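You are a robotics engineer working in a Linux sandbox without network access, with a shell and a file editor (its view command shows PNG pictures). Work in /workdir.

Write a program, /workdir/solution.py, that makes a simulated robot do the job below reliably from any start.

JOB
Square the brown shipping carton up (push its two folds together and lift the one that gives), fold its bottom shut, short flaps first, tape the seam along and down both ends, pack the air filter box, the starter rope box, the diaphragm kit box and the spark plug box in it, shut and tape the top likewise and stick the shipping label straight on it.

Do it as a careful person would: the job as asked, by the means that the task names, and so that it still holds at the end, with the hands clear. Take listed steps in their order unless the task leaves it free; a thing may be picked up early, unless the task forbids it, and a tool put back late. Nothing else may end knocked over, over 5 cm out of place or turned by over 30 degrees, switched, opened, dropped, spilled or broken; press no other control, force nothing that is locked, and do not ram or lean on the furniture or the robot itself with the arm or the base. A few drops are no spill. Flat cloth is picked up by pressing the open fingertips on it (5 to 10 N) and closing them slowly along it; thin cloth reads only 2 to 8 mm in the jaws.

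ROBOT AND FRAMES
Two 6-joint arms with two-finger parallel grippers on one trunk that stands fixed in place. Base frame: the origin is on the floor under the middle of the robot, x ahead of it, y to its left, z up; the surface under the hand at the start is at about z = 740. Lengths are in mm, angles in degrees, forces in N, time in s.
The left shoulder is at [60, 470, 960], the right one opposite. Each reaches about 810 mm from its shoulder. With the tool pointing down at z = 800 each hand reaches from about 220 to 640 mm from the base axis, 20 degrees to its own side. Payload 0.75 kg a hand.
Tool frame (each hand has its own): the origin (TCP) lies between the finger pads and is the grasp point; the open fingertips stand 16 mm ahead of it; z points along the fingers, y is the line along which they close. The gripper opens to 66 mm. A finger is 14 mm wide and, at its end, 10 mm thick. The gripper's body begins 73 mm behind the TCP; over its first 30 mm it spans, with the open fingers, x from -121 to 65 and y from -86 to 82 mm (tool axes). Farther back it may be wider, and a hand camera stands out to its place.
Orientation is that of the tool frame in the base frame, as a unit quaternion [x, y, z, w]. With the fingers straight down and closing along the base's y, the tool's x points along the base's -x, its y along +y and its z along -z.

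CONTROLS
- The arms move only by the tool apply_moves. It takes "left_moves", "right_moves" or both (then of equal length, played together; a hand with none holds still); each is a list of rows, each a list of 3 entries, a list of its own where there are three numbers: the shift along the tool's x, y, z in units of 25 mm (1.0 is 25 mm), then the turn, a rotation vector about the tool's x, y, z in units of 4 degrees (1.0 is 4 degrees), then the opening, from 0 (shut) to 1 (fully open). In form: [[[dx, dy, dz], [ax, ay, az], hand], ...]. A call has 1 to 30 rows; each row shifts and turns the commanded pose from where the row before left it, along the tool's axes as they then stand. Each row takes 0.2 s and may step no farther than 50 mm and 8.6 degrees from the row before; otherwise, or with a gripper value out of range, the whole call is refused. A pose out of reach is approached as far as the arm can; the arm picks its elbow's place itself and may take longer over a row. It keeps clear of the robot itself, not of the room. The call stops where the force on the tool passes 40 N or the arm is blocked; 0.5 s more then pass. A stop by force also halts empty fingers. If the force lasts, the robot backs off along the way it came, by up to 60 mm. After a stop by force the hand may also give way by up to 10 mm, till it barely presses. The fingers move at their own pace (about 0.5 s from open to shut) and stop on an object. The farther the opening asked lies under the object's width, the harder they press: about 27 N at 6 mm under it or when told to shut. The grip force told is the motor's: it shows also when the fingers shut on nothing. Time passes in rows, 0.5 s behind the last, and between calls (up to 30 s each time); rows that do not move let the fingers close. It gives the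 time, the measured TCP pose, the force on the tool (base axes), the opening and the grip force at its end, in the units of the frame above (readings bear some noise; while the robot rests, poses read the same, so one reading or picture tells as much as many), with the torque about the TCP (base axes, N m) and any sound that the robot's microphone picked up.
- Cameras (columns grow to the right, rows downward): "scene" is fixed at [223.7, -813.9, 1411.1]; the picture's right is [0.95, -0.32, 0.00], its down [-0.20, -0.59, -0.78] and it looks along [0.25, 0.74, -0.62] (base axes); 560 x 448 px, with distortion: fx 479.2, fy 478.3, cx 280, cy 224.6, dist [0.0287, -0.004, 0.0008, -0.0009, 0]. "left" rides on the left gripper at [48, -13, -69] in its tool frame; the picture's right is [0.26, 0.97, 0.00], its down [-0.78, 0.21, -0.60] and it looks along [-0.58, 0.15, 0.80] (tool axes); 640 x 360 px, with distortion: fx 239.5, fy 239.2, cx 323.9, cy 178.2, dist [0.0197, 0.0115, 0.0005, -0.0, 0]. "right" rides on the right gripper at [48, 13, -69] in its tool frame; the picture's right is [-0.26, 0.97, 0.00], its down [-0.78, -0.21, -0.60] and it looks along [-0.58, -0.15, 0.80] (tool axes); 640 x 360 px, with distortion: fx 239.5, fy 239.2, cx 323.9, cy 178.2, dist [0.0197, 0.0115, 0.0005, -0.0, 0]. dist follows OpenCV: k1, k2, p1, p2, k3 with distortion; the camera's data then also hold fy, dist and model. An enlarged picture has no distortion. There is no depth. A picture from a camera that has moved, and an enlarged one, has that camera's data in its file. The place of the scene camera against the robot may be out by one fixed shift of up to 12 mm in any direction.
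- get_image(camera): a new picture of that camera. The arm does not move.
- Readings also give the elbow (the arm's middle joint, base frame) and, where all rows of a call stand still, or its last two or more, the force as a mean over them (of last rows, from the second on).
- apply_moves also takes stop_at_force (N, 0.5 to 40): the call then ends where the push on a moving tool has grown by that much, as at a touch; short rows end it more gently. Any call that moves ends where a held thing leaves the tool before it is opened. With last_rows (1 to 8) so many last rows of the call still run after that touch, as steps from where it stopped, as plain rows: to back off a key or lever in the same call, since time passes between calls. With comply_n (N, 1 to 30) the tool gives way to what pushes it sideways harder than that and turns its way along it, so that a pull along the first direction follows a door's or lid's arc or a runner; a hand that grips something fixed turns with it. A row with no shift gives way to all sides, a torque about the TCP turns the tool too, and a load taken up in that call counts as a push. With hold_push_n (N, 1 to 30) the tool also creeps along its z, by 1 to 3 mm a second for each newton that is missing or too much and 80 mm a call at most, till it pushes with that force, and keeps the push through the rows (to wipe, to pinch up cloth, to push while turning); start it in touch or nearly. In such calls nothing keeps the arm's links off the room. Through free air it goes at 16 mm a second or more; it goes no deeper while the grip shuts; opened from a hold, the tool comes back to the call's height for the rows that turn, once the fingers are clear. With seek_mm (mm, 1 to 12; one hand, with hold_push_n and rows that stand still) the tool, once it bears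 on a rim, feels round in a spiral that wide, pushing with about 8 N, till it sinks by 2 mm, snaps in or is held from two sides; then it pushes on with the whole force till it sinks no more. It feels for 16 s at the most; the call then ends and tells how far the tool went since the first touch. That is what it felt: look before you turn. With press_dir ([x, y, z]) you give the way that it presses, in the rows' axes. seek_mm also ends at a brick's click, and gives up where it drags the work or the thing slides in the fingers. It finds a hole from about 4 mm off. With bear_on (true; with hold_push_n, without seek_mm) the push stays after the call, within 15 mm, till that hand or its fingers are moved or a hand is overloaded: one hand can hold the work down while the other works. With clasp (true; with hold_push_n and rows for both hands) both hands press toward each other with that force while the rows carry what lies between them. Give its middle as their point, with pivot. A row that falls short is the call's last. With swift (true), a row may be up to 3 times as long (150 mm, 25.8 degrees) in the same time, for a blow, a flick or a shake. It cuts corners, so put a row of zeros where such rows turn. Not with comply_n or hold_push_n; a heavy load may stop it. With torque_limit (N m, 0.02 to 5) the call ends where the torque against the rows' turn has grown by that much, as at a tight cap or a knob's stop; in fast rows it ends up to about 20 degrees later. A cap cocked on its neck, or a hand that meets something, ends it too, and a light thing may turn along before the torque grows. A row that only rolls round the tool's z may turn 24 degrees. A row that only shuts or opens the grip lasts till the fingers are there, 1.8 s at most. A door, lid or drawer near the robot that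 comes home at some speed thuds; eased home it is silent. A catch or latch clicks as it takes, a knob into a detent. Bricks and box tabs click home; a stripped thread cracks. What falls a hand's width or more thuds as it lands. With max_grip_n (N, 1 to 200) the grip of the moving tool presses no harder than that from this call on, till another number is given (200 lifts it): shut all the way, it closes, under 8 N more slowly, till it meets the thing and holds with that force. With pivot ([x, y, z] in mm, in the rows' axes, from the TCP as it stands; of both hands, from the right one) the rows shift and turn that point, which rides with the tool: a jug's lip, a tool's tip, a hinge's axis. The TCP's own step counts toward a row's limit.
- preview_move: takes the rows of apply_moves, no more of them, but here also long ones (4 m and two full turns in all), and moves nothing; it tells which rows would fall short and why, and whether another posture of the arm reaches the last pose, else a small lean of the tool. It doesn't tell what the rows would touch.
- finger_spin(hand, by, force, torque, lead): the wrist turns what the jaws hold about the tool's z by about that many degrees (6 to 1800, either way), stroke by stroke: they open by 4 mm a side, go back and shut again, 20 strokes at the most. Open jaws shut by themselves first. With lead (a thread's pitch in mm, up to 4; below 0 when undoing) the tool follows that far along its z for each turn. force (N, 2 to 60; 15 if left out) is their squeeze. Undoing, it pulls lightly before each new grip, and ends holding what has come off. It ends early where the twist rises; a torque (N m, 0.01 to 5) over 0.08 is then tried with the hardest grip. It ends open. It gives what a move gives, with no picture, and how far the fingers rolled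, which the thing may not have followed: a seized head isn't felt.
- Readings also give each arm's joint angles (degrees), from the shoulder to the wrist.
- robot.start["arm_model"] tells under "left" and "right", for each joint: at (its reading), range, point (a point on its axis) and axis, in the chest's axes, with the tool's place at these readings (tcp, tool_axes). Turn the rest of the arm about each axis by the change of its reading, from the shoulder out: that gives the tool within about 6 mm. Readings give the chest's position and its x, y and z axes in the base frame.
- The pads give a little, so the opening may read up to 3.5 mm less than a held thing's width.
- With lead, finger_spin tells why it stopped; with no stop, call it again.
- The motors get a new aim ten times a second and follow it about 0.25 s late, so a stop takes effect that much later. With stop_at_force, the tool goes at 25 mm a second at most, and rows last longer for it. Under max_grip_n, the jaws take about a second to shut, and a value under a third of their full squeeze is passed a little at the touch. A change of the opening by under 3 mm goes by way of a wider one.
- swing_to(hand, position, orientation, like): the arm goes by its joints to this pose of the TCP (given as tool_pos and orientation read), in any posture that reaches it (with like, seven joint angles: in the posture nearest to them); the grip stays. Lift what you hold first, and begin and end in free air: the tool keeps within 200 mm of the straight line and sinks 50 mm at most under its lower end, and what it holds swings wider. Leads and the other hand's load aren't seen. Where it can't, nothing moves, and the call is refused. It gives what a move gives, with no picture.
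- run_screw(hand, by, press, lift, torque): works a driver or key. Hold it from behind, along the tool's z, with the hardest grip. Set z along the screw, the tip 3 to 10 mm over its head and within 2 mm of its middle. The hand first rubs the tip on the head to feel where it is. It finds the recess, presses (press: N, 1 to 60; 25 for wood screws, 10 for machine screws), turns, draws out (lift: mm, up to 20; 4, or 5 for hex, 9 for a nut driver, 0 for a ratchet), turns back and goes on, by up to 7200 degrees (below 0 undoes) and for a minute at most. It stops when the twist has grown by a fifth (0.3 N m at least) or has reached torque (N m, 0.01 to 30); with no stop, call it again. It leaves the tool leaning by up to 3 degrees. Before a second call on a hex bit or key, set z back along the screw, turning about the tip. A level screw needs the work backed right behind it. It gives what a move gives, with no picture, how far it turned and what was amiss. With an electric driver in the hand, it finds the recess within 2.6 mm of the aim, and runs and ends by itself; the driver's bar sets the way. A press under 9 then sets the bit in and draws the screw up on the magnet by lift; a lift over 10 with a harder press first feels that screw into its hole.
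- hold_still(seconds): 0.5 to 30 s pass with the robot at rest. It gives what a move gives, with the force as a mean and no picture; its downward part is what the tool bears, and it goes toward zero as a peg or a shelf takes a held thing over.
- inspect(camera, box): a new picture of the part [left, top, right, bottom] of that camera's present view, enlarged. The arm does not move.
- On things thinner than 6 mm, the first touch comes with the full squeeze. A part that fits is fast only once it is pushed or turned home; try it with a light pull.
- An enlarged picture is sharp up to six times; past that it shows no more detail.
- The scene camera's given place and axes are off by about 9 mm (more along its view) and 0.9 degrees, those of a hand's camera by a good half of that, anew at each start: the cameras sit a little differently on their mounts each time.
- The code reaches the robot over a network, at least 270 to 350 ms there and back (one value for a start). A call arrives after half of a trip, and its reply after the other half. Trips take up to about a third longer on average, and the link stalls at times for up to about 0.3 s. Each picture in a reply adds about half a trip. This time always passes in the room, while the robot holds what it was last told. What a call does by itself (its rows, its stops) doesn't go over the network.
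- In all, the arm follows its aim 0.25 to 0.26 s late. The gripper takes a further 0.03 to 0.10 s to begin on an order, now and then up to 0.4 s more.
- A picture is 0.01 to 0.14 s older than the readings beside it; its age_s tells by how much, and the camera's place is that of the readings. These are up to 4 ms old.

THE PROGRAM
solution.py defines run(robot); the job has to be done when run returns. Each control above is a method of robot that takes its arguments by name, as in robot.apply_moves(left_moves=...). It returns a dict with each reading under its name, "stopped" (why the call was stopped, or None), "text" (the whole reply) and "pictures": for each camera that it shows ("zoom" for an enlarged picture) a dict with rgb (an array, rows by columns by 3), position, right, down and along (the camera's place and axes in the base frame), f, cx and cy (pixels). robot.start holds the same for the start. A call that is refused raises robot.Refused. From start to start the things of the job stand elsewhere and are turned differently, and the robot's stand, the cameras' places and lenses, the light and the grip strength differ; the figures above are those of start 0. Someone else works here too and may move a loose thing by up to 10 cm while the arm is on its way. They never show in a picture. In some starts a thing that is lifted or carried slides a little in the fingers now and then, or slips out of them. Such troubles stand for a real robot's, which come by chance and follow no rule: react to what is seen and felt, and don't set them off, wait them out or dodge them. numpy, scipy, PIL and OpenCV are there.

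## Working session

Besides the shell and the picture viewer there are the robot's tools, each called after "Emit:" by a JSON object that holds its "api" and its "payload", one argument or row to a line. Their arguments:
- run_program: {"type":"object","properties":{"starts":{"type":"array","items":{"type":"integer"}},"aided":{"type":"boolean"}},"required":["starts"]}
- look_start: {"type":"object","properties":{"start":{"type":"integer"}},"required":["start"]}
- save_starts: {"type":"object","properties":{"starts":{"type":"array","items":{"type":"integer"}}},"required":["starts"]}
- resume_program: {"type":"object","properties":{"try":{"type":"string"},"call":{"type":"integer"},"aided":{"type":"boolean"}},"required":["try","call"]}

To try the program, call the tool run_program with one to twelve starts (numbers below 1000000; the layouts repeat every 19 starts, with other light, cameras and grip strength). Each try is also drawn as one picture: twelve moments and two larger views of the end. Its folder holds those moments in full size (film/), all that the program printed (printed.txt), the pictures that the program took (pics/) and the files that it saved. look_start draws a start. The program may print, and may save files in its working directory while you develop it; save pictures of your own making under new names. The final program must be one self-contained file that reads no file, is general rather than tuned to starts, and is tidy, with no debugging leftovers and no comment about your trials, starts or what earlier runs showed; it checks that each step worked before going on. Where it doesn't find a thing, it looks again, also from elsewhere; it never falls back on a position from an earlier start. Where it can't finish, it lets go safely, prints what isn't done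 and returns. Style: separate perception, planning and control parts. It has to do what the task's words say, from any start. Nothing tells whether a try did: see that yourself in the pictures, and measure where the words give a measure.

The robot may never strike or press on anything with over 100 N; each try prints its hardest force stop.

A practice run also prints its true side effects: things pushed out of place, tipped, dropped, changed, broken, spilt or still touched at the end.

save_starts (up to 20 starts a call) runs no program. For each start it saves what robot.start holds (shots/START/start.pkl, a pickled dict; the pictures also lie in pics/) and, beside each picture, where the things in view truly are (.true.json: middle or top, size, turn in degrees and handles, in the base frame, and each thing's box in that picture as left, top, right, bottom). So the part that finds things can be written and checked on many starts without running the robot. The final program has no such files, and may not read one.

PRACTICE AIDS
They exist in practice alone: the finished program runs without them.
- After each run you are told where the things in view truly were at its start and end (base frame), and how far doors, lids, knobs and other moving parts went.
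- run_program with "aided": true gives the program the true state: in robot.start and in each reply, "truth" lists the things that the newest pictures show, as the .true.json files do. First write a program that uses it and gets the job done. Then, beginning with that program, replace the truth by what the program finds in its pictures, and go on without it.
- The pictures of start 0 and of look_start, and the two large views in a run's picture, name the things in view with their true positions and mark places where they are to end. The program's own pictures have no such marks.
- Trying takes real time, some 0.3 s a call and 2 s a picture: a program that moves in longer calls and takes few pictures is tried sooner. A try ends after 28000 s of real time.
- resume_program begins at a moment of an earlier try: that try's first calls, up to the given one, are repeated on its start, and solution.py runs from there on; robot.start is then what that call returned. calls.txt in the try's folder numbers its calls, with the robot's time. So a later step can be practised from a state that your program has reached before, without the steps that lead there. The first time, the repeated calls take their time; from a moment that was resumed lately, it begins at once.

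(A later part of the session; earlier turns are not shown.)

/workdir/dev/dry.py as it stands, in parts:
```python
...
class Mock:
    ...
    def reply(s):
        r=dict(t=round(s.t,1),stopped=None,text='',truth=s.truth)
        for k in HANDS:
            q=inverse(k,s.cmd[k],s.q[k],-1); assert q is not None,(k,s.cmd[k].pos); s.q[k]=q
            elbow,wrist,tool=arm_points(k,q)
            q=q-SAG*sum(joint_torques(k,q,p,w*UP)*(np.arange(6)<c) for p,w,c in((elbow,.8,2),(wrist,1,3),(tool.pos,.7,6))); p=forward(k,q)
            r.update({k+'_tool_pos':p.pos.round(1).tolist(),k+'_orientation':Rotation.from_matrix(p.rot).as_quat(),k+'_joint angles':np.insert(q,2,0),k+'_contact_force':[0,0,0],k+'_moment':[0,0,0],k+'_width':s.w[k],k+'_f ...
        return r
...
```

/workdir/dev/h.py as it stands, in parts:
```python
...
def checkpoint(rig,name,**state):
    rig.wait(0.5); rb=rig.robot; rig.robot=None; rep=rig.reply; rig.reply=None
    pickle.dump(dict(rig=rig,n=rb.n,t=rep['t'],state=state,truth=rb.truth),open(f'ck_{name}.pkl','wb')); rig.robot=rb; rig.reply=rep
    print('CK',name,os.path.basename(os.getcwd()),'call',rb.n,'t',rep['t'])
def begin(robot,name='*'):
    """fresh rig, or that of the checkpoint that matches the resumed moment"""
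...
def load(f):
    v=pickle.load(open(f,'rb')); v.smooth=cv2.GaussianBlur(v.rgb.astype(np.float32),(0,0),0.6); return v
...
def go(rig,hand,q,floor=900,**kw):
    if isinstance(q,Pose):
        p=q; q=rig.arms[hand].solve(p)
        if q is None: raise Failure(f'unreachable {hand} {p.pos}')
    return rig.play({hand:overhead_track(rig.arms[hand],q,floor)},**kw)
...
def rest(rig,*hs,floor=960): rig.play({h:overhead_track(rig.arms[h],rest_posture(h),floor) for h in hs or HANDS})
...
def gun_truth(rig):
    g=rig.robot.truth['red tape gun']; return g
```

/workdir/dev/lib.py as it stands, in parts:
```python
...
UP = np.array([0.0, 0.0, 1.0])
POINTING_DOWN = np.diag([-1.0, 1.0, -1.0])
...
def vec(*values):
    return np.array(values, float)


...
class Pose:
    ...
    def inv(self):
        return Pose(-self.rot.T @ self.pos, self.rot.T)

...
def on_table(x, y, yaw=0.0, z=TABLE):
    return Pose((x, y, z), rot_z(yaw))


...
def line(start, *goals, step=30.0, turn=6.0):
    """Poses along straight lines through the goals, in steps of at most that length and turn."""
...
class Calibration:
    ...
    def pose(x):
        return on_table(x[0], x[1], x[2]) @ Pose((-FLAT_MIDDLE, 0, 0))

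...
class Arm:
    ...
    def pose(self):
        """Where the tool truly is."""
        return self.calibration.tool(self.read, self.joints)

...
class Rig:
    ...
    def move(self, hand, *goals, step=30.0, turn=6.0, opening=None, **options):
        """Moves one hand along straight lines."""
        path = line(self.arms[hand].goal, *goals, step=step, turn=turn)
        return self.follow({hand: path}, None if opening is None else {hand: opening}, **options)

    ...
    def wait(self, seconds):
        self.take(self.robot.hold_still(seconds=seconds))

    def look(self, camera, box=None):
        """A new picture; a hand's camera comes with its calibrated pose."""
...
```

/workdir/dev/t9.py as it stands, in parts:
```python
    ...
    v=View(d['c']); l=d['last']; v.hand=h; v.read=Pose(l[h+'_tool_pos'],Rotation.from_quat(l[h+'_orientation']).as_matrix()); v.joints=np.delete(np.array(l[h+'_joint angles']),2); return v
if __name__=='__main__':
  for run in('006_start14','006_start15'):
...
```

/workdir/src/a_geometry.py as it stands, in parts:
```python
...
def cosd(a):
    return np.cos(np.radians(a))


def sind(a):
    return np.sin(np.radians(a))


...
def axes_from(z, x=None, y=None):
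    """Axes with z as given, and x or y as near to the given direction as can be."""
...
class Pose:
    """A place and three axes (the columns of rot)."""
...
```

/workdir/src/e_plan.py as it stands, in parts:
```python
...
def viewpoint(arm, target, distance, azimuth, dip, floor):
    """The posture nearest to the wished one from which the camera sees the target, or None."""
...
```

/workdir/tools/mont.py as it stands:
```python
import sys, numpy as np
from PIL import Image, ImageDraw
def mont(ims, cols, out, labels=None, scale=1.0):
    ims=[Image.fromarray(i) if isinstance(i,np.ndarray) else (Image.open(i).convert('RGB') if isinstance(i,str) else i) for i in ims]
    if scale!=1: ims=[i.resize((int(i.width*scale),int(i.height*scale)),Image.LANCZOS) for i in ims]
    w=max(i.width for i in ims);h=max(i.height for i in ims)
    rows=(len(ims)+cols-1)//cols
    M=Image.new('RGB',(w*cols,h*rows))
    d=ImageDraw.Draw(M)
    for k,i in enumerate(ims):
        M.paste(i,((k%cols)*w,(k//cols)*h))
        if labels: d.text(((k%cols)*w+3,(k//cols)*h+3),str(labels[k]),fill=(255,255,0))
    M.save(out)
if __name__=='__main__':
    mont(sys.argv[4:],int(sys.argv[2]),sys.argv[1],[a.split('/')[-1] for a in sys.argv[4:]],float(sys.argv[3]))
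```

View /workdir/start0/pics/000_scene.png

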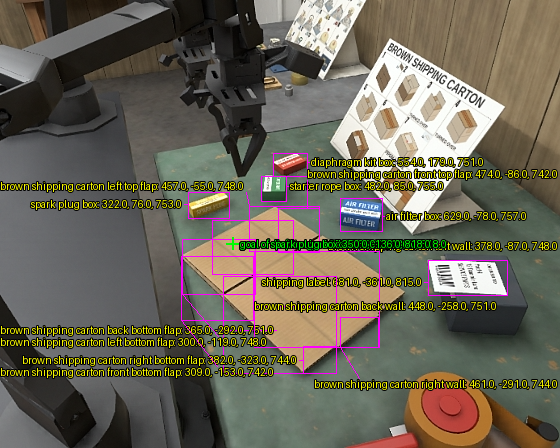

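```bash
cd /workdir; ls runs; ls runs/020_start14 runs/020_start14/pics; cat runs/020_start14/printed.txt | tail -30; cat shots/14/pics/*scene*.true.json | head -c 6000
```

```text
002_start1
003_start0
004_start14
005_start14
005_start6
006_start14
006_start15
007_start14
008_start14
009_start14
010_start14
011_start14
012_start14
013_start14
014_start14
015_start14
016_start14
017_start14
018_start14
019_start14
020_start14
runs/020_start14:
above.view
calls.txt
ck_gun.pkl
film
film.png
gripped.view
lifted.view
log.txt
pics
printed.txt
solution.py
vert.view

runs/020_start14/pics:
058_right.json
058_right.png
061_right.json
061_right.png
065_right.json
065_right.png
072_right.json
072_right.png
074_left.json
074_left.png
076_scene.json
076_scene.png
resumed 008_start14/ck_cal.pkl
at t=104.6 r p[ 397.2 -372.3  759.4] d[-0.6  0.   0.4] r[-0.1  0.   0. ] F[ 2.1 -0.1  1.6] w65.9 
w 21.9 32.9
gripped centre [-56.6  18.8 -10.9] handle [ 37.6   2.6 -10.8] 9.0 0 w 21.9 F [ 0.9 -0.1  3.4] [-0.08, 0.29, -0.04]
lift centre [-56.1  18.8 -10.4] handle [ 37.3   1.7 -10.8] 10.0 1 w 21.9 F [ 0.5  0.2 -8.6] [-0.14, 0.16, 0.02]
lift t=110.3 r p[ 394.8 -373.3  795.6] d[-3.  -1.  -3.4] r[-0.2  1.  -0. ] F[ 0.5  0.2 -8.6] w21.9 
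high centre [-55.9  19.1 -10.3] handle [37.5  1.8 -9.9] 10.0 1 w 21.9 F [ 0.5  0.2 -7.6] [-0.06, 0.16, -0.02]
[  59.7    8.1  131.3 -113.9   70.8  -36.5]
vert centre [-49.2  13.7  -4.9] handle [44.7 -1.8 -5.2] 129.0 89 w 21.9 F [ 2.3  5.1 -7.3] [0.13, -0.08, -0.1]
vert t=123.3 r p[ 409.6 -215.6 1014.2] d[-0.4 -1.6 -6.3] r[ 0.3  0.8 -0.1] F[ 2.3  5.1 -7.3] w21.9 
CK gun 020_start14 call 58 t 130.0
{"time_s": 0.0, "things": [{"name": "brown shipping carton", "centre": [405.0, 55.0, 742.0], "size": [220.0, 101.0, 4.0], "yaw": -90.0, "tilt": 0, "foot_top_z": [740.0, 743.0], "box": [291, 258, 340, 273]}, {"name": "air filter box", "centre": [289.0, 320.0, 757.0], "size": [84.0, 56.0, 34.0], "yaw": -90.0, "tilt": 0, "foot_top_z": [740.0, 774.0], "box": [321, 300, 369, 354]}, {"name": "brown shipping carton inside", "top": [360.0, 55.0, 818.0], "size": [208.0, 138.0], "yaw": -90.0}, {"name": "starter rope box", "centre": [523.0, 217.0, 755.0], "size": [66.0, 54.0, 30.0], "yaw": -177.0, "tilt": 0, "foot_top_z": [740.0, 770.0], "box": [229, 244, 270, 278]}, {"name": "diaphragm kit box", "centre": [615.0, 103.0, 751.0], "size": [72.0, 48.0, 22.0], "yaw": -94.0, "tilt": 0, "foot_top_z": [740.0, 762.0], "box": [218, 208, 253, 237]}, {"name": "spark plug box", "centre": [427.0, 308.0, 753.0], "size": [88.0, 26.0, 26.0], "yaw": 22.0, "tilt": 0, "foot_top_z": [740.0, 766.0], "box": [251, 292, 299, 312]}, {"name": "shipping label", "centre": [605.0, -170.0, 815.0], "size": [76.0, 114.0, 0.0], "yaw": -90.0, "tilt": 0, "foot_top_z": [814.0, 816.0], "box": [272, 138, 315, 156]}, {"name": "brown shipping carton back bottom flap", "centre": [316.0, -95.0, 751.0], "handles": [[286.0, -131.0, 751.0]], "moves": "turns", "axis": [0.0, -1.0, 0.0], "pivot": [354.0, -95.0, 751.0], "now": 0.0, "shut_open":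 [90.0, 0.0], "box": [362, 181, 419, 237]}, {"name": "brown shipping carton back wall", "centre": [405.0, -95.0, 751.0], "moves": "turns", "axis": [-1.0, 0.0, 0.0], "pivot": [405.0, -205.0, 749.0], "now": 178.0, "shut_open": [90.0, 0.0], "box": [317, 172, 389, 229]}, {"name": "brown shipping carton back top flap", "centre": [494.0, -95.0, 751.0], "handles": [[524.0, -95.0, 751.0]], "moves": "turns", "axis": [0.0, 1.0, 0.0], "pivot": [456.0, -95.0, 751.0], "now": 0.0, "shut_open": [90.0, 0.0], "box": [287, 167, 348, 217]}, {"name": "brown shipping carton front bottom flap", "centre": [316.0, 55.0, 742.0], "handles": [[286.0, 91.0, 742.0]], "moves": "turns", "axis": [0.0, 1.0, 0.0], "pivot": [354.0, 55.0, 742.0], "now": 0.0, "shut_open": [90.0, 0.0], "box": [340, 223, 403, 282]}, {"name": "brown shipping carton left bottom flap", "centre": [320.0, 90.0, 748.0], "handles": [[290.0, 66.0, 749.0]], "moves": "turns", "axis": [0.0, -1.0, 0.03], "pivot": [358.0, 90.0, 748.0], "now": 0.0, "shut_open": [90.0, 0.0], "box": [337, 229, 394, 279]}, {"name": "brown shipping carton left wall", "centre": [405.0, 90.0, 748.0], "moves": "turns", "axis": [-1.0, 0.0, 0.0], "pivot": [405.0, 15.0, 749.0], "now": 2.0, "shut_open": [90.0, 0.0], "box": [293, 218, 360, 270]}, {"name": "brown shipping carton front top flap", "centre": [494.0, 55.0, 742.0], "handles": [[524.0, 55.0, 742.0]], "moves": "turns", "axis": [0.0, -1.0, 0.0], "pivot": [456.0, 55.0, 742.0], "now": 0.0, "shut_open": [90.0, 0.0], "box": [260, 211, 317, 258]}, {"name": "brown shipping carton left top flap", "centre": [490.0, 90.0, 748.0], "handles": [[520.0, 90.0, 748.0]], "moves": "turns", "axis": [0.0, 1.0, -0.03], "pivot": [452.0, 90.0, 748.0], "now": 0.0, "shut_open": [90.0, 0.0], "box": [261, 211, 319, 258]}, {"name": "red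 tape gun", "centre": [449.0, -346.0, 769.0], "size": [307.0, 125.0, 58.0], "yaw": 10.0, "tilt": 0, "foot_top_z": [740.0, 798.0], "handles": [[360.0, -379.0, 769.0]], "box": [315, 119, 428, 161]}]}
```

```bash
cd /workdir; python3 tools/mont.py v/a.png 2 1.2 runs/020_start14/pics/058_right.png runs/020_start14/pics/072_right.png runs/020_start14/pics/074_left.png runs/020_start14/pics/076_scene.png
```

```text
(no output)
```

View /workdir/v/a.png

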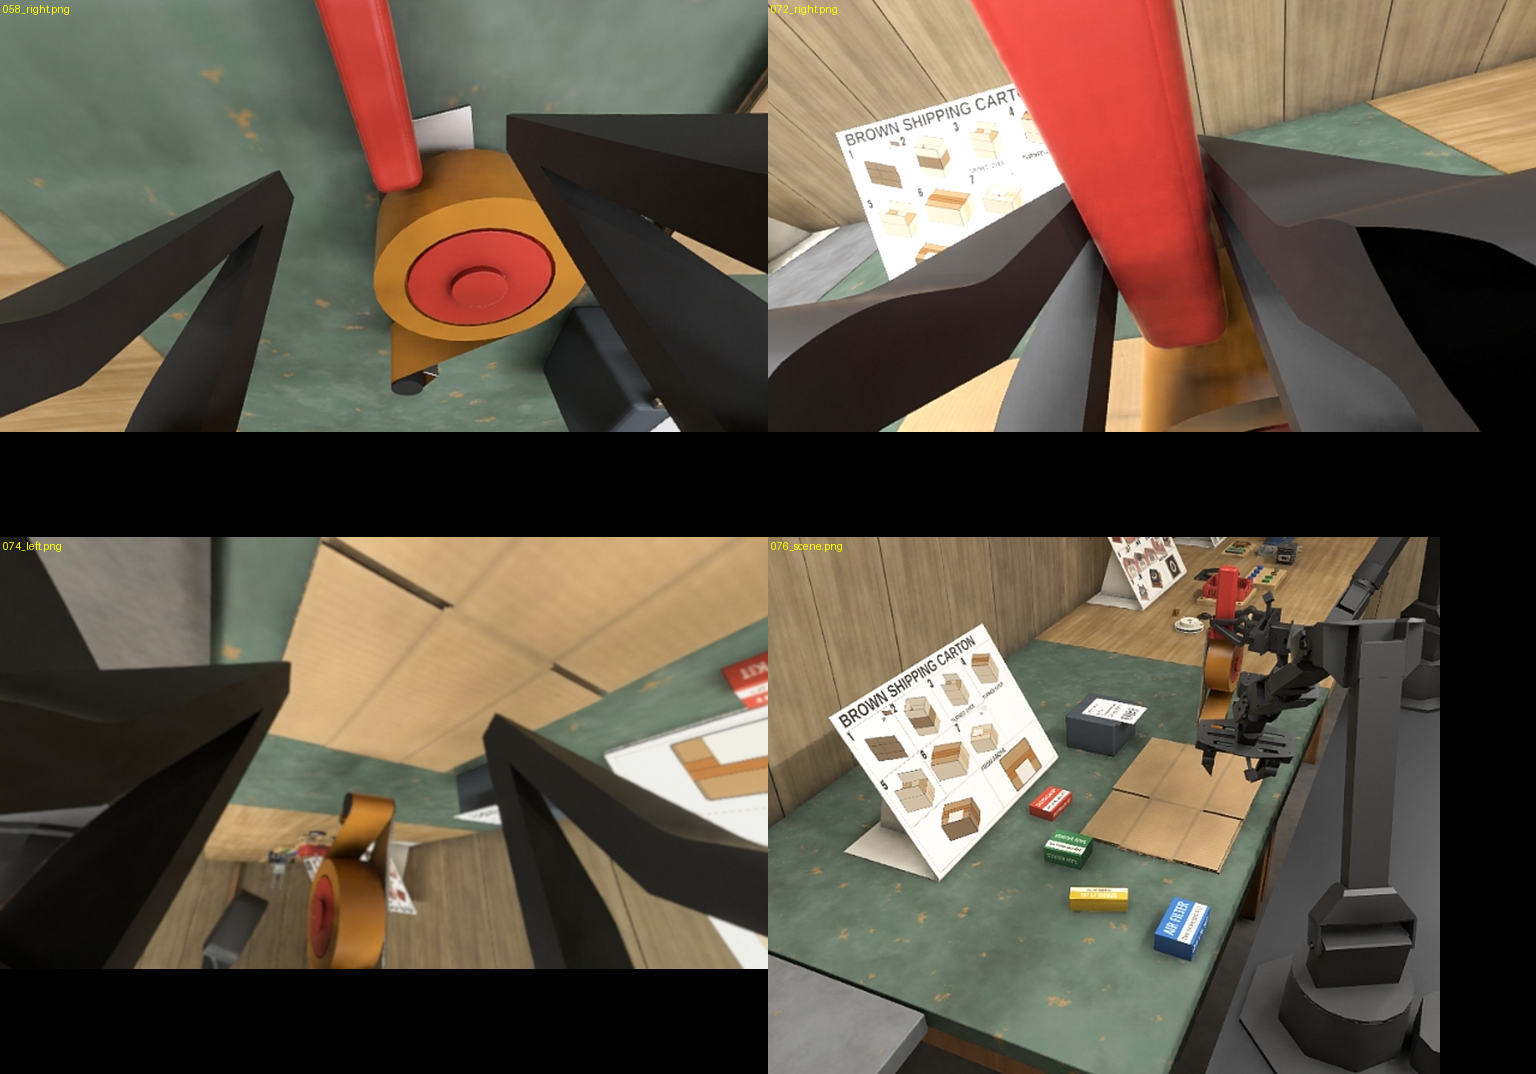

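```bash
cd /workdir; cat > solution.py <<'EOF'
import sys; sys.path.insert(0,'/workdir/dev')
from h import *
def run(robot):
    rig,st=begin(robot,'gun'); F=st['flat']; a=rig.right
    GRIP=Pose((-55,-17,-10),POINTING_DOWN)
    def gun(roller,alpha,t=vec(0,1,0)):
        x=-UP*cosd(alpha)-t*sind(alpha); R=axes_from(np.cross(UP,t),x=x)
        return Pose(roller,R)@Pose((-141.5,51,0))@GRIP
    ROLLER=GRIP.inv()@vec(141.5,-51,0)
    def rel(tag):
        g=gun_truth(rig); print(tag,'roller',a.pose@ROLLER,'centre',a.pose.inv()@g['centre'],'handle',a.pose.inv()@g['handles'][0],'F',a.force,rig.reply['stopped'],[l for l in rig.reply['text'].split('\n') if 'sound' in l.lower() or 'hear' in l.lower()])
    def pic(tag):
        rig.look('scene',[280,130,420,242]); v=rig.look('left'); rel(tag)
    go(rig,'left',viewpoint(rig.left,vec(400,-130,765),260,-130,30,800),850); pic('start')
    rig.move('right',gun(vec(400,-180,764+5),0),step=15); rel('near')
    a.push=(ROLLER,vec(0,0,-8))
    rig.move('right',gun(vec(400,-180,764),0),step=15); pic('touch')
    rig.move('right',gun(vec(400,-120,764),0),step=10); pic('roll1')
    rig.move('right',gun(vec(400,-60,764),0),step=10); pic('roll2')
    checkpoint(rig,'rolled',flat=F)
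    a.push=None
    rig.move('right',gun(vec(400,-60,764+30),0),step=10); pic('lift')
    rig.move('right',gun(vec(400,-60,764+80),0),step=10); pic('lift2')
    print([k for k in rig.robot.truth])
EOF
cd dev; python3 dry.py 020_start14 gun 2>&1 | tail -12
```

```text
resumed 020_start14/ck_gun.pkl
start roller [ 399.5 -182.5  825.7] centre [-57.3  13.7  -6.6] handle [36.7 -2.1 -5.5] F [0. 0. 0.] None []
near roller [ 397.3 -183.1  763.2] centre [ 4.7 15.7 -5.4] handle [98.9  1.  -4.8] F [0. 0. 0.] None []
touch roller [ 390.1 -195.4  746.5] centre [19.9 13.6 -4.8] handle [114.6   3.2  -7.2] F [0. 0. 0.] None []
roll1 roller [ 391.2 -131.8  745.5] centre [17.6 76.  -6.2] handle [112.3  65.1  -8.9] F [0. 0. 0.] None []
roll2 roller [390.6 -72.5 742.4] centre [ 17.1 135.9  -5.7] handle [111.8 125.3  -8.7] F [0. 0. 0.] None []
CK rolled 000_start14 call 72 t 141.1
lift roller [402.2 -56.6 802.4] centre [-30.9 136.5  -8.2] handle [ 62.8 118.9  -7. ] F [0. 0. 0.] None []
lift2 roller [399.4 -55.2 852.6] centre [-81.1 138.8  -6.7] handle [ 12.6 121.1  -5.4] F [0. 0. 0.] None []
['carton', 'air filter box', 'inside', 'starter rope box', 'diaphragm kit box', 'spark plug box', 'shipping label', 'back bottom flap', 'back wall', 'back top flap', 'front bottom flap', 'left bottom flap', 'left wall', 'front top flap', 'left top flap', 'red tape gun', 'label feeder', 'right bottom flap', 'right wall', 'right top flap', 'carton leaflet']
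dry ok, t 14 call 58
```

Emit:
{"api": "resume_program", "payload": {
  "try": "020_start14",
  "call": 58,
  "aided": true
}}

```text
start 14: the program ran to its end; ended at 150 s after 20 calls; force stops 0; side effects: parcel gun is still touched; picture: runs/021_start14/film.png
truly, at the start (base frame, mm): brown shipping carton middle [405.0, 55.0, 742.0], turned -90.0 degrees; air filter box middle [289.0, 320.0, 757.0], turned -90.0 degrees; brown shipping carton inside top [360.0, 55.0, 818.0], turned -90.0 degrees; starter rope box middle [523.0, 217.0, 755.0], turned -177.0 degrees; diaphragm kit box middle [615.0, 103.0, 751.0], turned -94.0 degrees; spark plug box middle [427.0, 308.0, 753.0], turned 22.0 degrees; shipping label middle [605.0, -170.0, 815.0], turned -90.0 degrees; brown shipping carton back bottom flap middle [316.0, -95.0, 751.0], turned to 0.0 degrees (shut 90.0, open 0.0); brown shipping carton back wall middle [405.0, -95.0, 751.0], turned to 178.0 degrees (shut 90.0, open 0.0); brown shipping carton back top flap middle [494.0, -95.0, 751.0], turned to 0.0 degrees (shut 90.0, open 0.0); brown shipping carton front bottom flap middle [316.0, 55.0, 742.0], turned to 0.0 degrees (shut 90.0, open 0.0); brown shipping carton left bottom flap middle [320.0, 90.0, 748.0], turned to 0.0 degrees (shut 90.0, open 0.0); brown shipping carton left wall middle [405.0, 90.0, 748.0], turned to 2.0 degrees (shut 90.0, open 0.0); brown shipping carton front top flap middle [494.0, 55.0, 742.0], turned to 0.0 degrees (shut 90.0, open 0.0); brown shipping carton left top flap middle [490.0, 90.0, 748.0], turned to 0.0 degrees (shut 90.0, open 0.0); red tape gun middle [449.0, -346.0, 769.0], turned 10.0 degrees
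truly, at the end (base frame, mm): brown shipping carton middle [405.0, 55.0, 742.0], turned -90.0 degrees; air filter box middle [289.0, 320.0, 757.0], turned -90.0 degrees; brown shipping carton inside top [360.0, 55.0, 818.0], turned -90.0 degrees; starter rope box middle [523.0, 217.0, 755.0], turned -177.0 degrees; diaphragm kit box middle [615.0, 103.0, 751.0], turned -94.0 degrees; spark plug box middle [427.0, 308.0, 753.0], turned 22.0 degrees; shipping label middle [605.0, -170.0, 815.0], turned -90.0 degrees; red tape gun middle [402.0, -108.0, 984.0], turned 142.0 degrees; brown shipping carton front top flap middle [494.0, 55.0, 742.0], turned to -0.0 degrees (shut 90.0, open 0.0); brown shipping carton back top flap middle [494.0, -95.0, 751.0], turned to 0.0 degrees (shut 90.0, open 0.0); brown shipping carton left top flap middle [490.0, 90.0, 748.0], turned to 0.0 degrees (shut 90.0, open 0.0); brown shipping carton back wall middle [405.0, -95.0, 751.0], turned to 178.0 degrees (shut 90.0, open 0.0); brown shipping carton left wall middle [405.0, 90.0, 748.0], turned to 2.0 degrees (shut 90.0, open 0.0); brown shipping carton front bottom flap middle [316.0, 55.0, 742.0], turned to -0.0 degrees (shut 90.0, open 0.0); label feeder middle [631.0, -170.0, 777.0], turned -90.0 degrees; brown shipping carton back bottom flap middle [316.0, -95.0, 751.0], turned to 0.0 degrees (shut 90.0, open 0.0)
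truly, parts that move: brown shipping carton back bottom flap turns from 90 (shut) to 0 (open) degrees: 0 at the start, 0 to 0 on the way, 0 at the end; brown shipping carton back wall turns from 90 (shut) to 0 (open) degrees: 178 at the start, 178 to 178 on the way, 178 at the end; brown shipping carton back top flap turns from 90 (shut) to 0 (open) degrees: 0 at the start, 0 to 0 on the way, 0 at the end; brown shipping carton front bottom flap turns from 90 (shut) to 0 (open) degrees: 0 at the start, 0 to 0 on the way, -0 at the end; brown shipping carton left bottom flap turns from 90 (shut) to 0 (open) degrees: 0 at the start, 0 to 0 on the way, 0 at the end; brown shipping carton left wall turns from 90 (shut) to 0 (open) degrees: 2 at the start, 2 to 2 on the way, 2 at the end; brown shipping carton front top flap turns from 90 (shut) to 0 (open) degrees: 0 at the start, 0 to 0 on the way, -0 at the end; brown shipping carton left top flap turns from 90 (shut) to 0 (open) degrees: 0 at the start, 0 to 0 on the way, 0 at the end
resumed 020_start14/ck_gun.pkl
start roller [ 396.5 -182.4  818.6] centre [-49.   14.7  -4.9] handle [45.  -2.3 -5.4] F [ 1.1  2.8 -6.5] None []
near roller [ 398.8 -180.1  765.8] centre [-49.   14.2  -5.6] handle [44.9 -1.3 -5.3] F [ 1.1  0.9 -1.6] None []
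touch roller [ 393.4 -187.8  753.9] centre [-49.3  14.8  -5.2] handle [45.1 -1.8 -6.8] F [ 0.6 -0.9  4.3] None []
roll1 roller [ 397.6 -129.4  755.8] centre [-49.3  14.   -6.1] handle [45.2 -1.8 -6.5] F [-1.3 -5.   5.9] None []
roll2 roller [398.8 -66.8 758.1] centre [-49.1  14.1  -6.3] handle [44.1 -2.6 -7.4] F [-0.7 -4.7  9.6] None []
CK rolled 021_start14 call 72 t 145.0
lift roller [397.  -58.4 789.4] centre [-49.5  14.7  -6.9] handle [44.4 -1.9 -6.9] F [ 1.2  3.3 -8.2] None []
lift2 roller [395.5 -60.4 836.2] centre [-49.7  13.9  -6.3] handle [44.3 -2.  -7.1] F [-0.2  0.1 -8. ] None []
['carton', 'air filter box', 'inside', 'starter rope box', 'diaphragm kit box', 'spark plug box', 'shipping label', 'back bottom flap', 'back wall', 'back top flap', 'front bottom flap', 'left bottom flap', 'left wall', 'front top flap', 'left top flap', 'red tape gun', 'label feeder', 'right bottom flap', 'right wall', 'right top flap', 'carton leaflet']
```

```bash
cd /workdir; ls runs/021_start14/pics; python3 tools/mont.py v/a.png 3 0.9 runs/021_start14/pics/*.png
```

```text
080_zoom.json
080_zoom.png
081_left.json
081_left.png
085_zoom.json
085_zoom.png
086_left.json
086_left.png
088_zoom.json
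088_zoom.png
089_left.json
089_left.png
091_zoom.json
091_zoom.png
092_left.json
092_left.png
096_zoom.json
096_zoom.png
097_left.json
097_left.png
099_zoom.json
099_zoom.png
100_left.json
100_left.png
```

View /workdir/v/a.png

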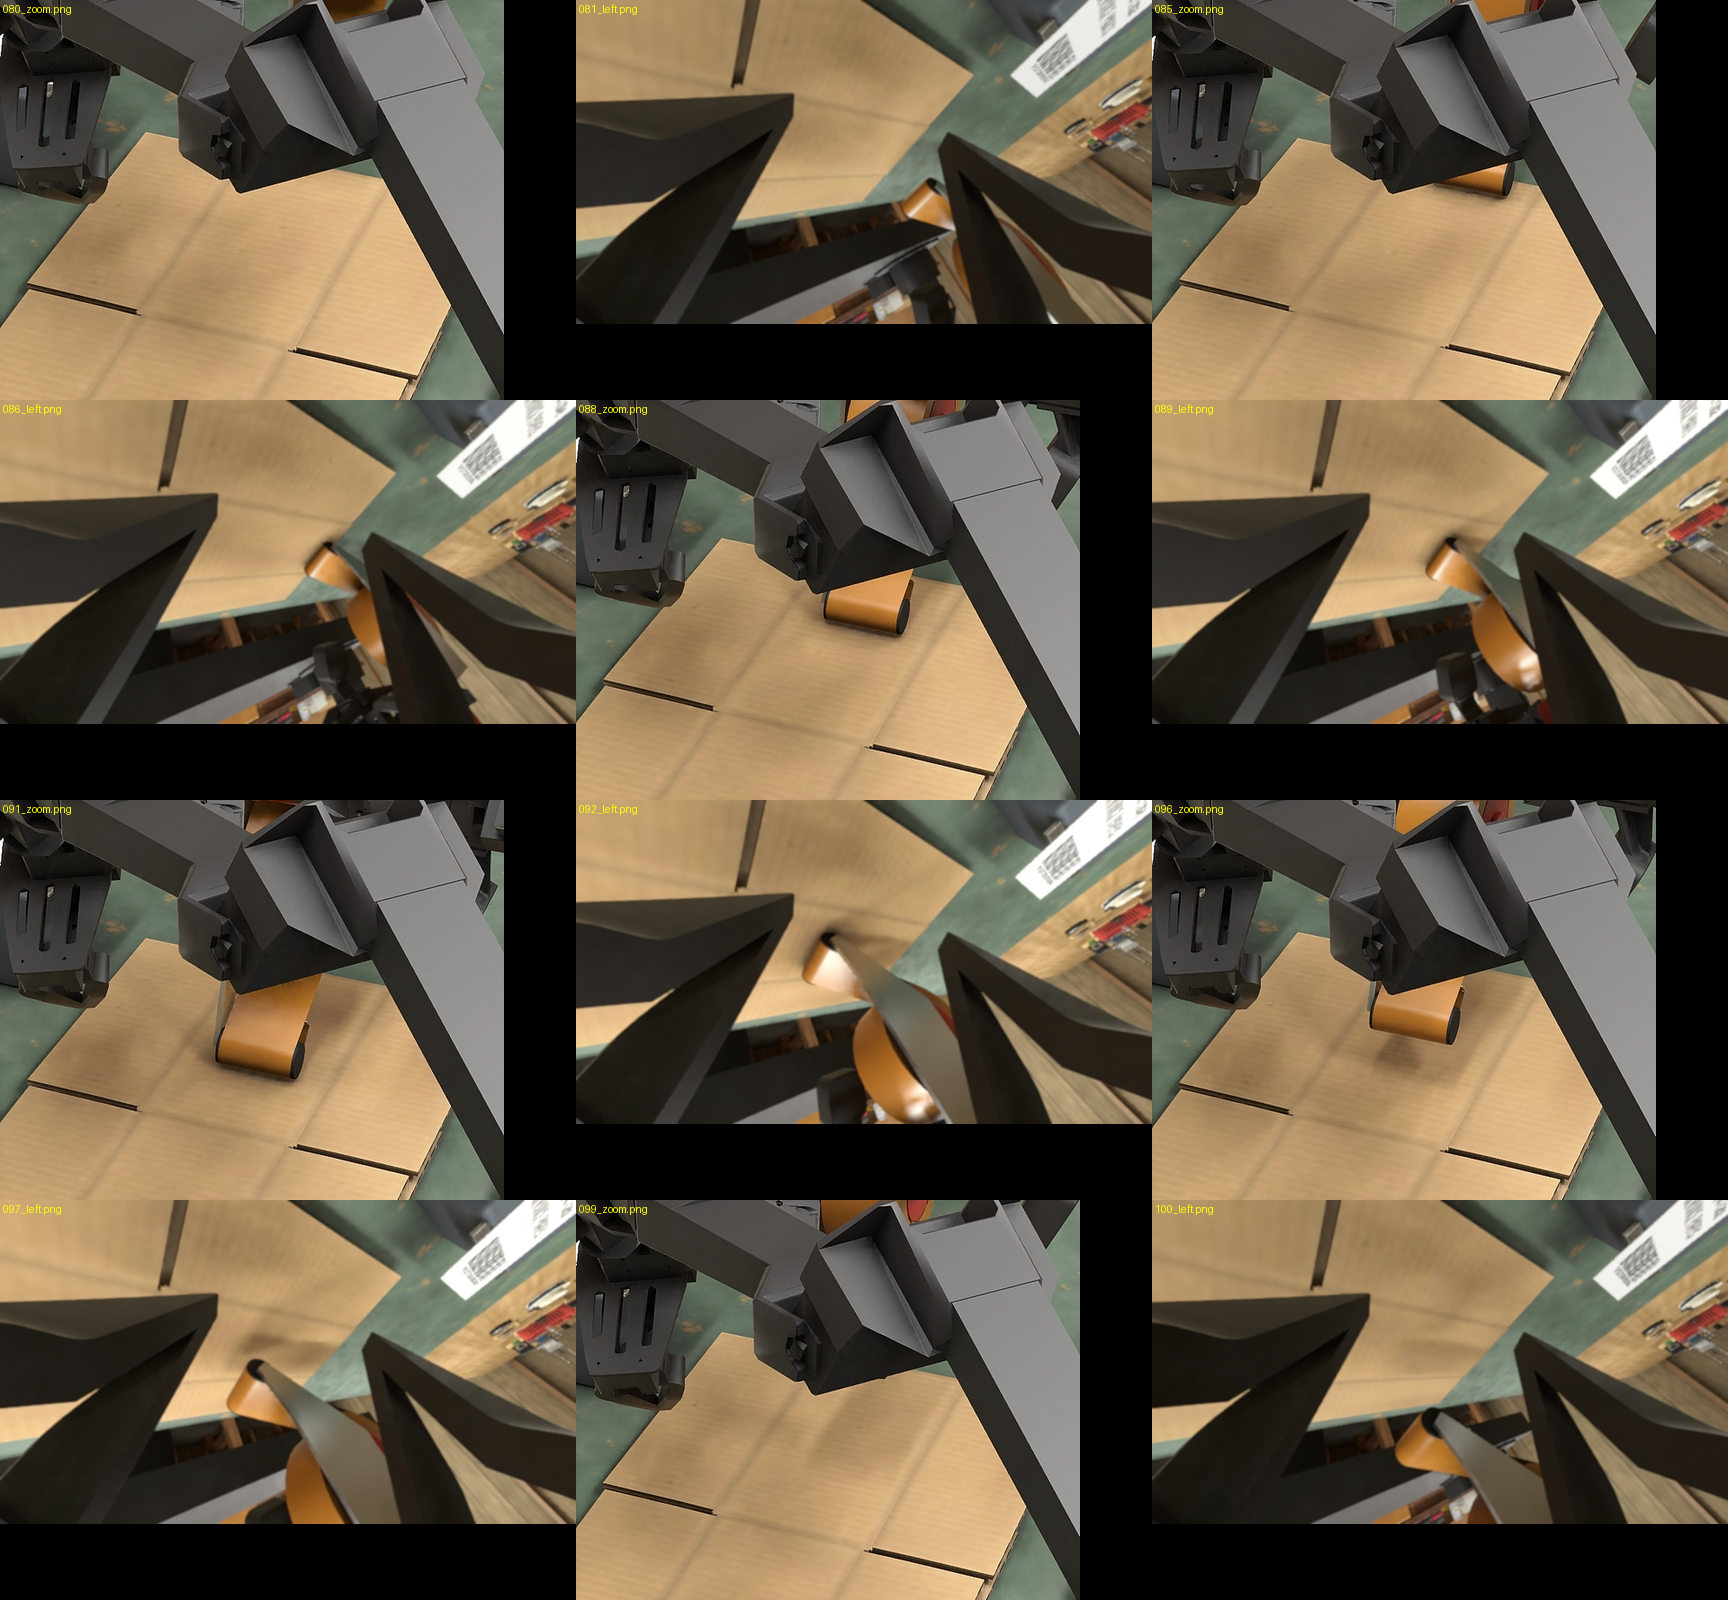

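```bash
cd /workdir; cat > solution.py <<'EOF'
import sys; sys.path.insert(0,'/workdir/dev')
from h import *
def run(robot):
    rig,st=begin(robot,'gun'); F=st['flat']; a=rig.right
    GRIP=Pose((-55,-17,-10),POINTING_DOWN)
    def gun(roller,alpha,t=vec(0,1,0)):
        x=-UP*cosd(alpha)-t*sind(alpha); R=axes_from(np.cross(UP,t),x=x)
        return Pose(roller,R)@Pose((-141.5,51,0))@GRIP
    ROLLER=GRIP.inv()@vec(141.5,-51,0)
    def pic(tag):
        rig.look('scene',[280,130,420,242]); g=gun_truth(rig); print(tag,'roller',a.pose@ROLLER,'centre',a.pose.inv()@g['centre'],'F',a.force,rig.reply['stopped'])
    rest(rig,'left')
    for al,f,y0,y1 in ((0,20,-180,-80),(35,15,-180,-80),(-35,12,-180,-80),(0,12,-80,-180)):
        a.push=None
        rig.move('right',gun(vec(400,y0,764+20),al),step=25)
        a.push=(ROLLER,vec(0,0,-f))
        rig.move('right',gun(vec(400,y0,760),al),step=10); rig.wait(1)
        rig.move('right',gun(vec(400,y1,760),al),step=6); pic(f'{al} {f}')
        a.push=None
        rig.move('right',gun(vec(400,y1,764+30),al),step=10)
    pic('end')
EOF
cd dev; python3 dry.py 020_start14 gun 2>&1 | tail -3
```

```text
0 12 roller [ 390.5 -199.3  746.2] centre [20.3 10.2 -5.7] F [0. 0. 0.] None
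end roller [ 400.6 -175.4  799.8] centre [-30.6  18.4  -7.1] F [0. 0. 0.] None
dry ok, t 47 call 58
```

Emit:
{"api": "resume_program", "payload": {
  "try": "020_start14",
  "call": 58,
  "aided": true
}}

```text
start 14: the program ran to its end; ended at 182 s after 26 calls; force stops 0; side effects: parcel gun is still touched; picture: runs/022_start14/film.png
truly, at the start (base frame, mm): brown shipping carton middle [405.0, 55.0, 742.0], turned -90.0 degrees; air filter box middle [289.0, 320.0, 757.0], turned -90.0 degrees; brown shipping carton inside top [360.0, 55.0, 818.0], turned -90.0 degrees; starter rope box middle [523.0, 217.0, 755.0], turned -177.0 degrees; diaphragm kit box middle [615.0, 103.0, 751.0], turned -94.0 degrees; spark plug box middle [427.0, 308.0, 753.0], turned 22.0 degrees; shipping label middle [605.0, -170.0, 815.0], turned -90.0 degrees; brown shipping carton back bottom flap middle [316.0, -95.0, 751.0], turned to 0.0 degrees (shut 90.0, open 0.0); brown shipping carton back wall middle [405.0, -95.0, 751.0], turned to 178.0 degrees (shut 90.0, open 0.0); brown shipping carton back top flap middle [494.0, -95.0, 751.0], turned to 0.0 degrees (shut 90.0, open 0.0); brown shipping carton front bottom flap middle [316.0, 55.0, 742.0], turned to 0.0 degrees (shut 90.0, open 0.0); brown shipping carton left bottom flap middle [320.0, 90.0, 748.0], turned to 0.0 degrees (shut 90.0, open 0.0); brown shipping carton left wall middle [405.0, 90.0, 748.0], turned to 2.0 degrees (shut 90.0, open 0.0); brown shipping carton front top flap middle [494.0, 55.0, 742.0], turned to 0.0 degrees (shut 90.0, open 0.0); brown shipping carton left top flap middle [490.0, 90.0, 748.0], turned to 0.0 degrees (shut 90.0, open 0.0); red tape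 gun middle [449.0, -346.0, 769.0], turned 10.0 degrees
truly, at the end (base frame, mm): brown shipping carton middle [405.0, 55.0, 742.0], turned -90.0 degrees; air filter box middle [289.0, 320.0, 757.0], turned -90.0 degrees; brown shipping carton inside top [360.0, 55.0, 818.0], turned -90.0 degrees; starter rope box middle [523.0, 217.0, 755.0], turned -177.0 degrees; diaphragm kit box middle [615.0, 103.0, 751.0], turned -94.0 degrees; spark plug box middle [427.0, 308.0, 753.0], turned 22.0 degrees; shipping label middle [605.0, -170.0, 815.0], turned -90.0 degrees; red tape gun middle [404.0, -229.0, 937.0], turned 120.0 degrees; brown shipping carton back wall middle [405.0, -95.0, 751.0], turned to 178.0 degrees (shut 90.0, open 0.0); brown shipping carton back top flap middle [494.0, -95.0, 751.0], turned to 0.0 degrees (shut 90.0, open 0.0); brown shipping carton back bottom flap middle [316.0, -95.0, 751.0], turned to 0.0 degrees (shut 90.0, open 0.0); label feeder middle [631.0, -170.0, 777.0], turned -90.0 degrees; brown shipping carton front top flap middle [494.0, 55.0, 742.0], turned to 0.0 degrees (shut 90.0, open 0.0); brown shipping carton front bottom flap middle [316.0, 55.0, 742.0], turned to 0.0 degrees (shut 90.0, open 0.0); brown shipping carton left wall middle [405.0, 90.0, 748.0], turned to 2.0 degrees (shut 90.0, open 0.0); brown shipping carton left top flap middle [490.0, 90.0, 748.0], turned to 0.0 degrees (shut 90.0, open 0.0)
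truly, parts that move: brown shipping carton back bottom flap turns from 90 (shut) to 0 (open) degrees: 0 at the start, 0 to 0 on the way, 0 at the end; brown shipping carton back wall turns from 90 (shut) to 0 (open) degrees: 178 at the start, 178 to 178 on the way, 178 at the end; brown shipping carton back top flap turns from 90 (shut) to 0 (open) degrees: 0 at the start, 0 to 0 on the way, 0 at the end; brown shipping carton front bottom flap turns from 90 (shut) to 0 (open) degrees: 0 at the start, 0 to 0 on the way, 0 at the end; brown shipping carton left bottom flap turns from 90 (shut) to 0 (open) degrees: 0 at the start, 0 to 0 on the way, 0 at the end; brown shipping carton left wall turns from 90 (shut) to 0 (open) degrees: 2 at the start, 2 to 2 on the way, 2 at the end; brown shipping carton front top flap turns from 90 (shut) to 0 (open) degrees: 0 at the start, 0 to 0 on the way, 0 at the end; brown shipping carton left top flap turns from 90 (shut) to 0 (open) degrees: 0 at the start, 0 to 0 on the way, 0 at the end
resumed 020_start14/ck_gun.pkl
0 20 roller [ 402.6 -103.2  756.1] centre [-48.6  14.4  -6.4] F [-1.7 -7.5 26.5] None
35 15 roller [391.7 -85.  738.8] centre [-42.1  24.3  -7.6] F [-1.5 -7.4  9.5] None
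-35 12 roller [396.9 -98.1 738.8] centre [-50.6   6.8  -4.8] F [-1.3 -4.   7.7] None
0 12 roller [ 393.4 -183.   753.5] centre [-48.2  14.1  -5. ] F [1.2 4.2 2.4] None
end roller [ 397.  -181.3  789. ] centre [-48.5  14.9  -5. ] F [-1.3 -0.5 -8.9] None
```

```bash
cd /workdir; python3 tools/mont.py v/a.png 3 0.8 runs/022_start14/pics/*.png
```

```text
(no output)
```

View /workdir/v/a.png

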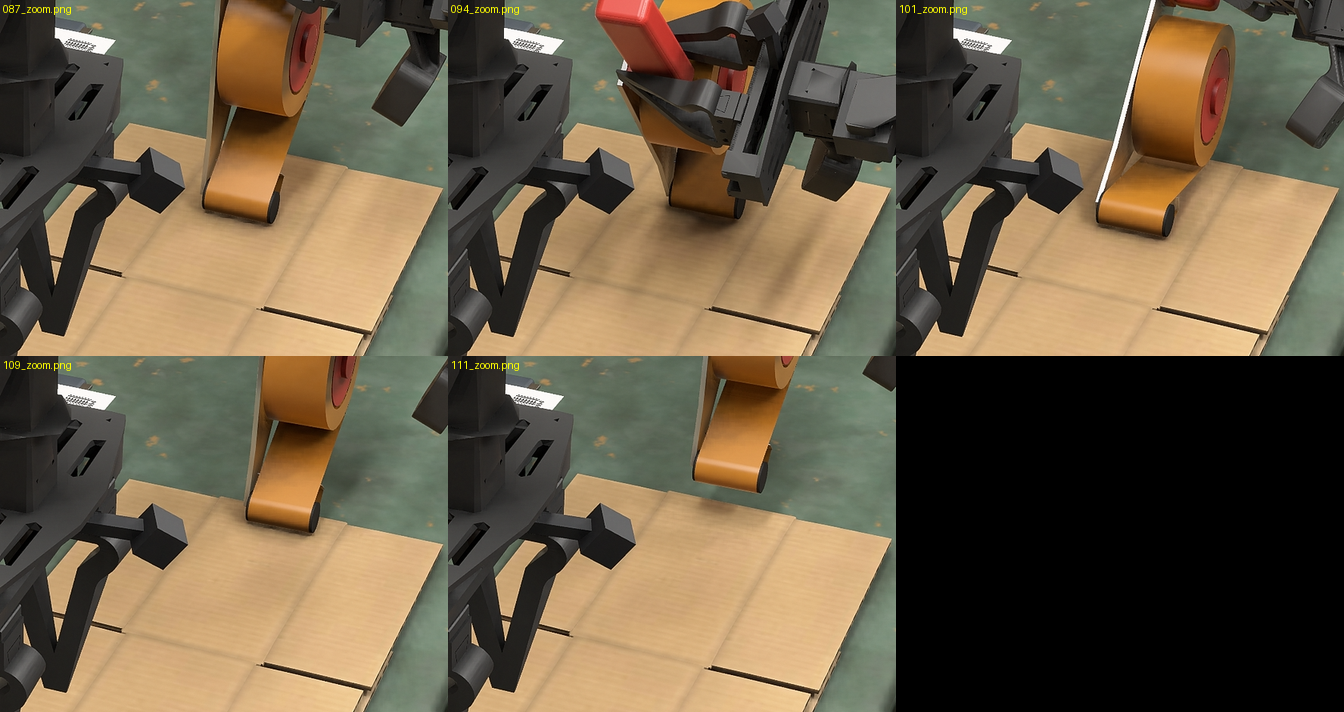

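```bash
cd /workdir; cat > dev/lay.py <<'EOF'
import json,glob,cv2,numpy as np
from lib import *
def things(k):
    T={}
    for f in glob.glob(f'/workdir/shots/{k}/pics/*.true.json'):
        for t in json.load(open(f))['things']: T[t['name'].replace('brown shipping carton ','').replace('brown shipping ','')]=t
    return T
if __name__=='__main__':
    S=0.33; W,H=int(1150*S),int(800*S); im=np.full((H*5,W*4,3),255,np.uint8)
    for k in range(19):
        T=things(k); o=np.array([(k%4)*W,(k//4)*H])
        def px(p): p=np.atleast_2d(p); return (np.c_[(520-p[:,1]),(900-p[:,0])]*S+o).astype(np.int32)
        def rect(P,x0,x1,y0,y1,c,fill=True):
            q=px(P@np.array([(x0,y0,0),(x1,y0,0),(x1,y1,0),(x0,y1,0)])); (cv2.fillPoly(im,[q],c) if fill else cv2.polylines(im,[q],True,c))
        for x in range(200,900,100): cv2.line(im,tuple(px((x,520))[0]),tuple(px((x,-620))[0]),(225,225,225) if x!=400 else (160,160,160))
        for y in range(-600,600,100): cv2.line(im,tuple(px((150,y))[0]),tuple(px((850,y))[0]),(225,225,225) if y else (160,160,160))
        for n,c in (('carton',(120,170,210)),('air filter box',(200,90,30)),('starter rope box',(40,140,40)),('diaphragm kit box',(40,40,200)),('spark plug box',(0,200,230)),('shipping label',(90,90,90)),('red tape gun',(0,90,255)),('carton leaflet',(200,0,200))):
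            if n not in T: continue
            t=T[n]; P=on_table(*t['centre'][:2],t['yaw']); s=t['size']
            if n=='carton': rect(P,-110,260,-127,127,c); rect(P,-110,110,-51,51,(0,0,0),False)
            elif n=='shipping label': rect(P,-60,60,-33,85,c); rect(P,-38,38,-57,57,(200,200,200))
            else: rect(P,-s[0]/2,s[0]/2,-s[1]/2,s[1]/2,c,n not in('red tape gun','carton leaflet'))
        cv2.putText(im,str(k),tuple(o+(5,20)),0,.6,(0,0,0),2)
        print(k,{n[:6]:[int(v) for v in T[n]['centre'][:2]]+[int(T[n]['yaw'])] for n in ('carton','shipping label','red tape gun','carton leaflet') if n in T})
    cv2.imwrite('/workdir/v/a.png',im)
EOF
cd dev; python3 lay.py
```

```text
0 {'carton': [392, -119, -68], 'shippi': [681, -361, -113]}
1 {'carton': [422, 65, -83], 'shippi': [636, -152, -104]}
2 {'carton': [403, -22, -111], 'shippi': [604, -196, -105]}
3 {'carton': [317, -72, -107], 'shippi': [515, -258, -99]}
4 {'carton': [405, -45, -90], 'shippi': [605, -270, -90], 'red ta': [449, -446, 10]}
5 {'carton': [456, 62, -103], 'shippi': [677, -168, -98], 'red ta': [498, -377, -5]}
6 {'carton': [405, -45, -90], 'shippi': [605, -270, -90]}
7 {'carton': [342, -30, -81], 'shippi': [704, -245, -88]}
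8 {'carton': [397, 66, -101], 'shippi': [599, -103, -100], 'red ta': [449, -273, -6]}
9 {'carton': [443, 7, -95], 'shippi': [698, -257, -82]}
10 {'shippi': [659, -174, -88]}
11 {'carton': [455, 105, -90], 'shippi': [655, -120, -90]}
12 {'carton': [433, 41, -75], 'shippi': [652, -165, -97]}
13 {'carton': [455, 55, -90], 'shippi': [655, -170, -90]}
14 {'carton': [405, 55, -90], 'shippi': [605, -170, -90], 'red ta': [449, -346, 10]}
15 {'carton': [405, 55, -90], 'shippi': [605, -170, -90], 'red ta': [449, -346, 10]}
16 {'carton': [426, -78, -102], 'shippi': [669, -263, -91]}
17 {'carton': [421, -128, -74], 'shippi': [640, -308, -83], 'red ta': [475, -530, 27]}
18 {'carton': [451, 21, -99], 'shippi': [663, -138, -91]}
```

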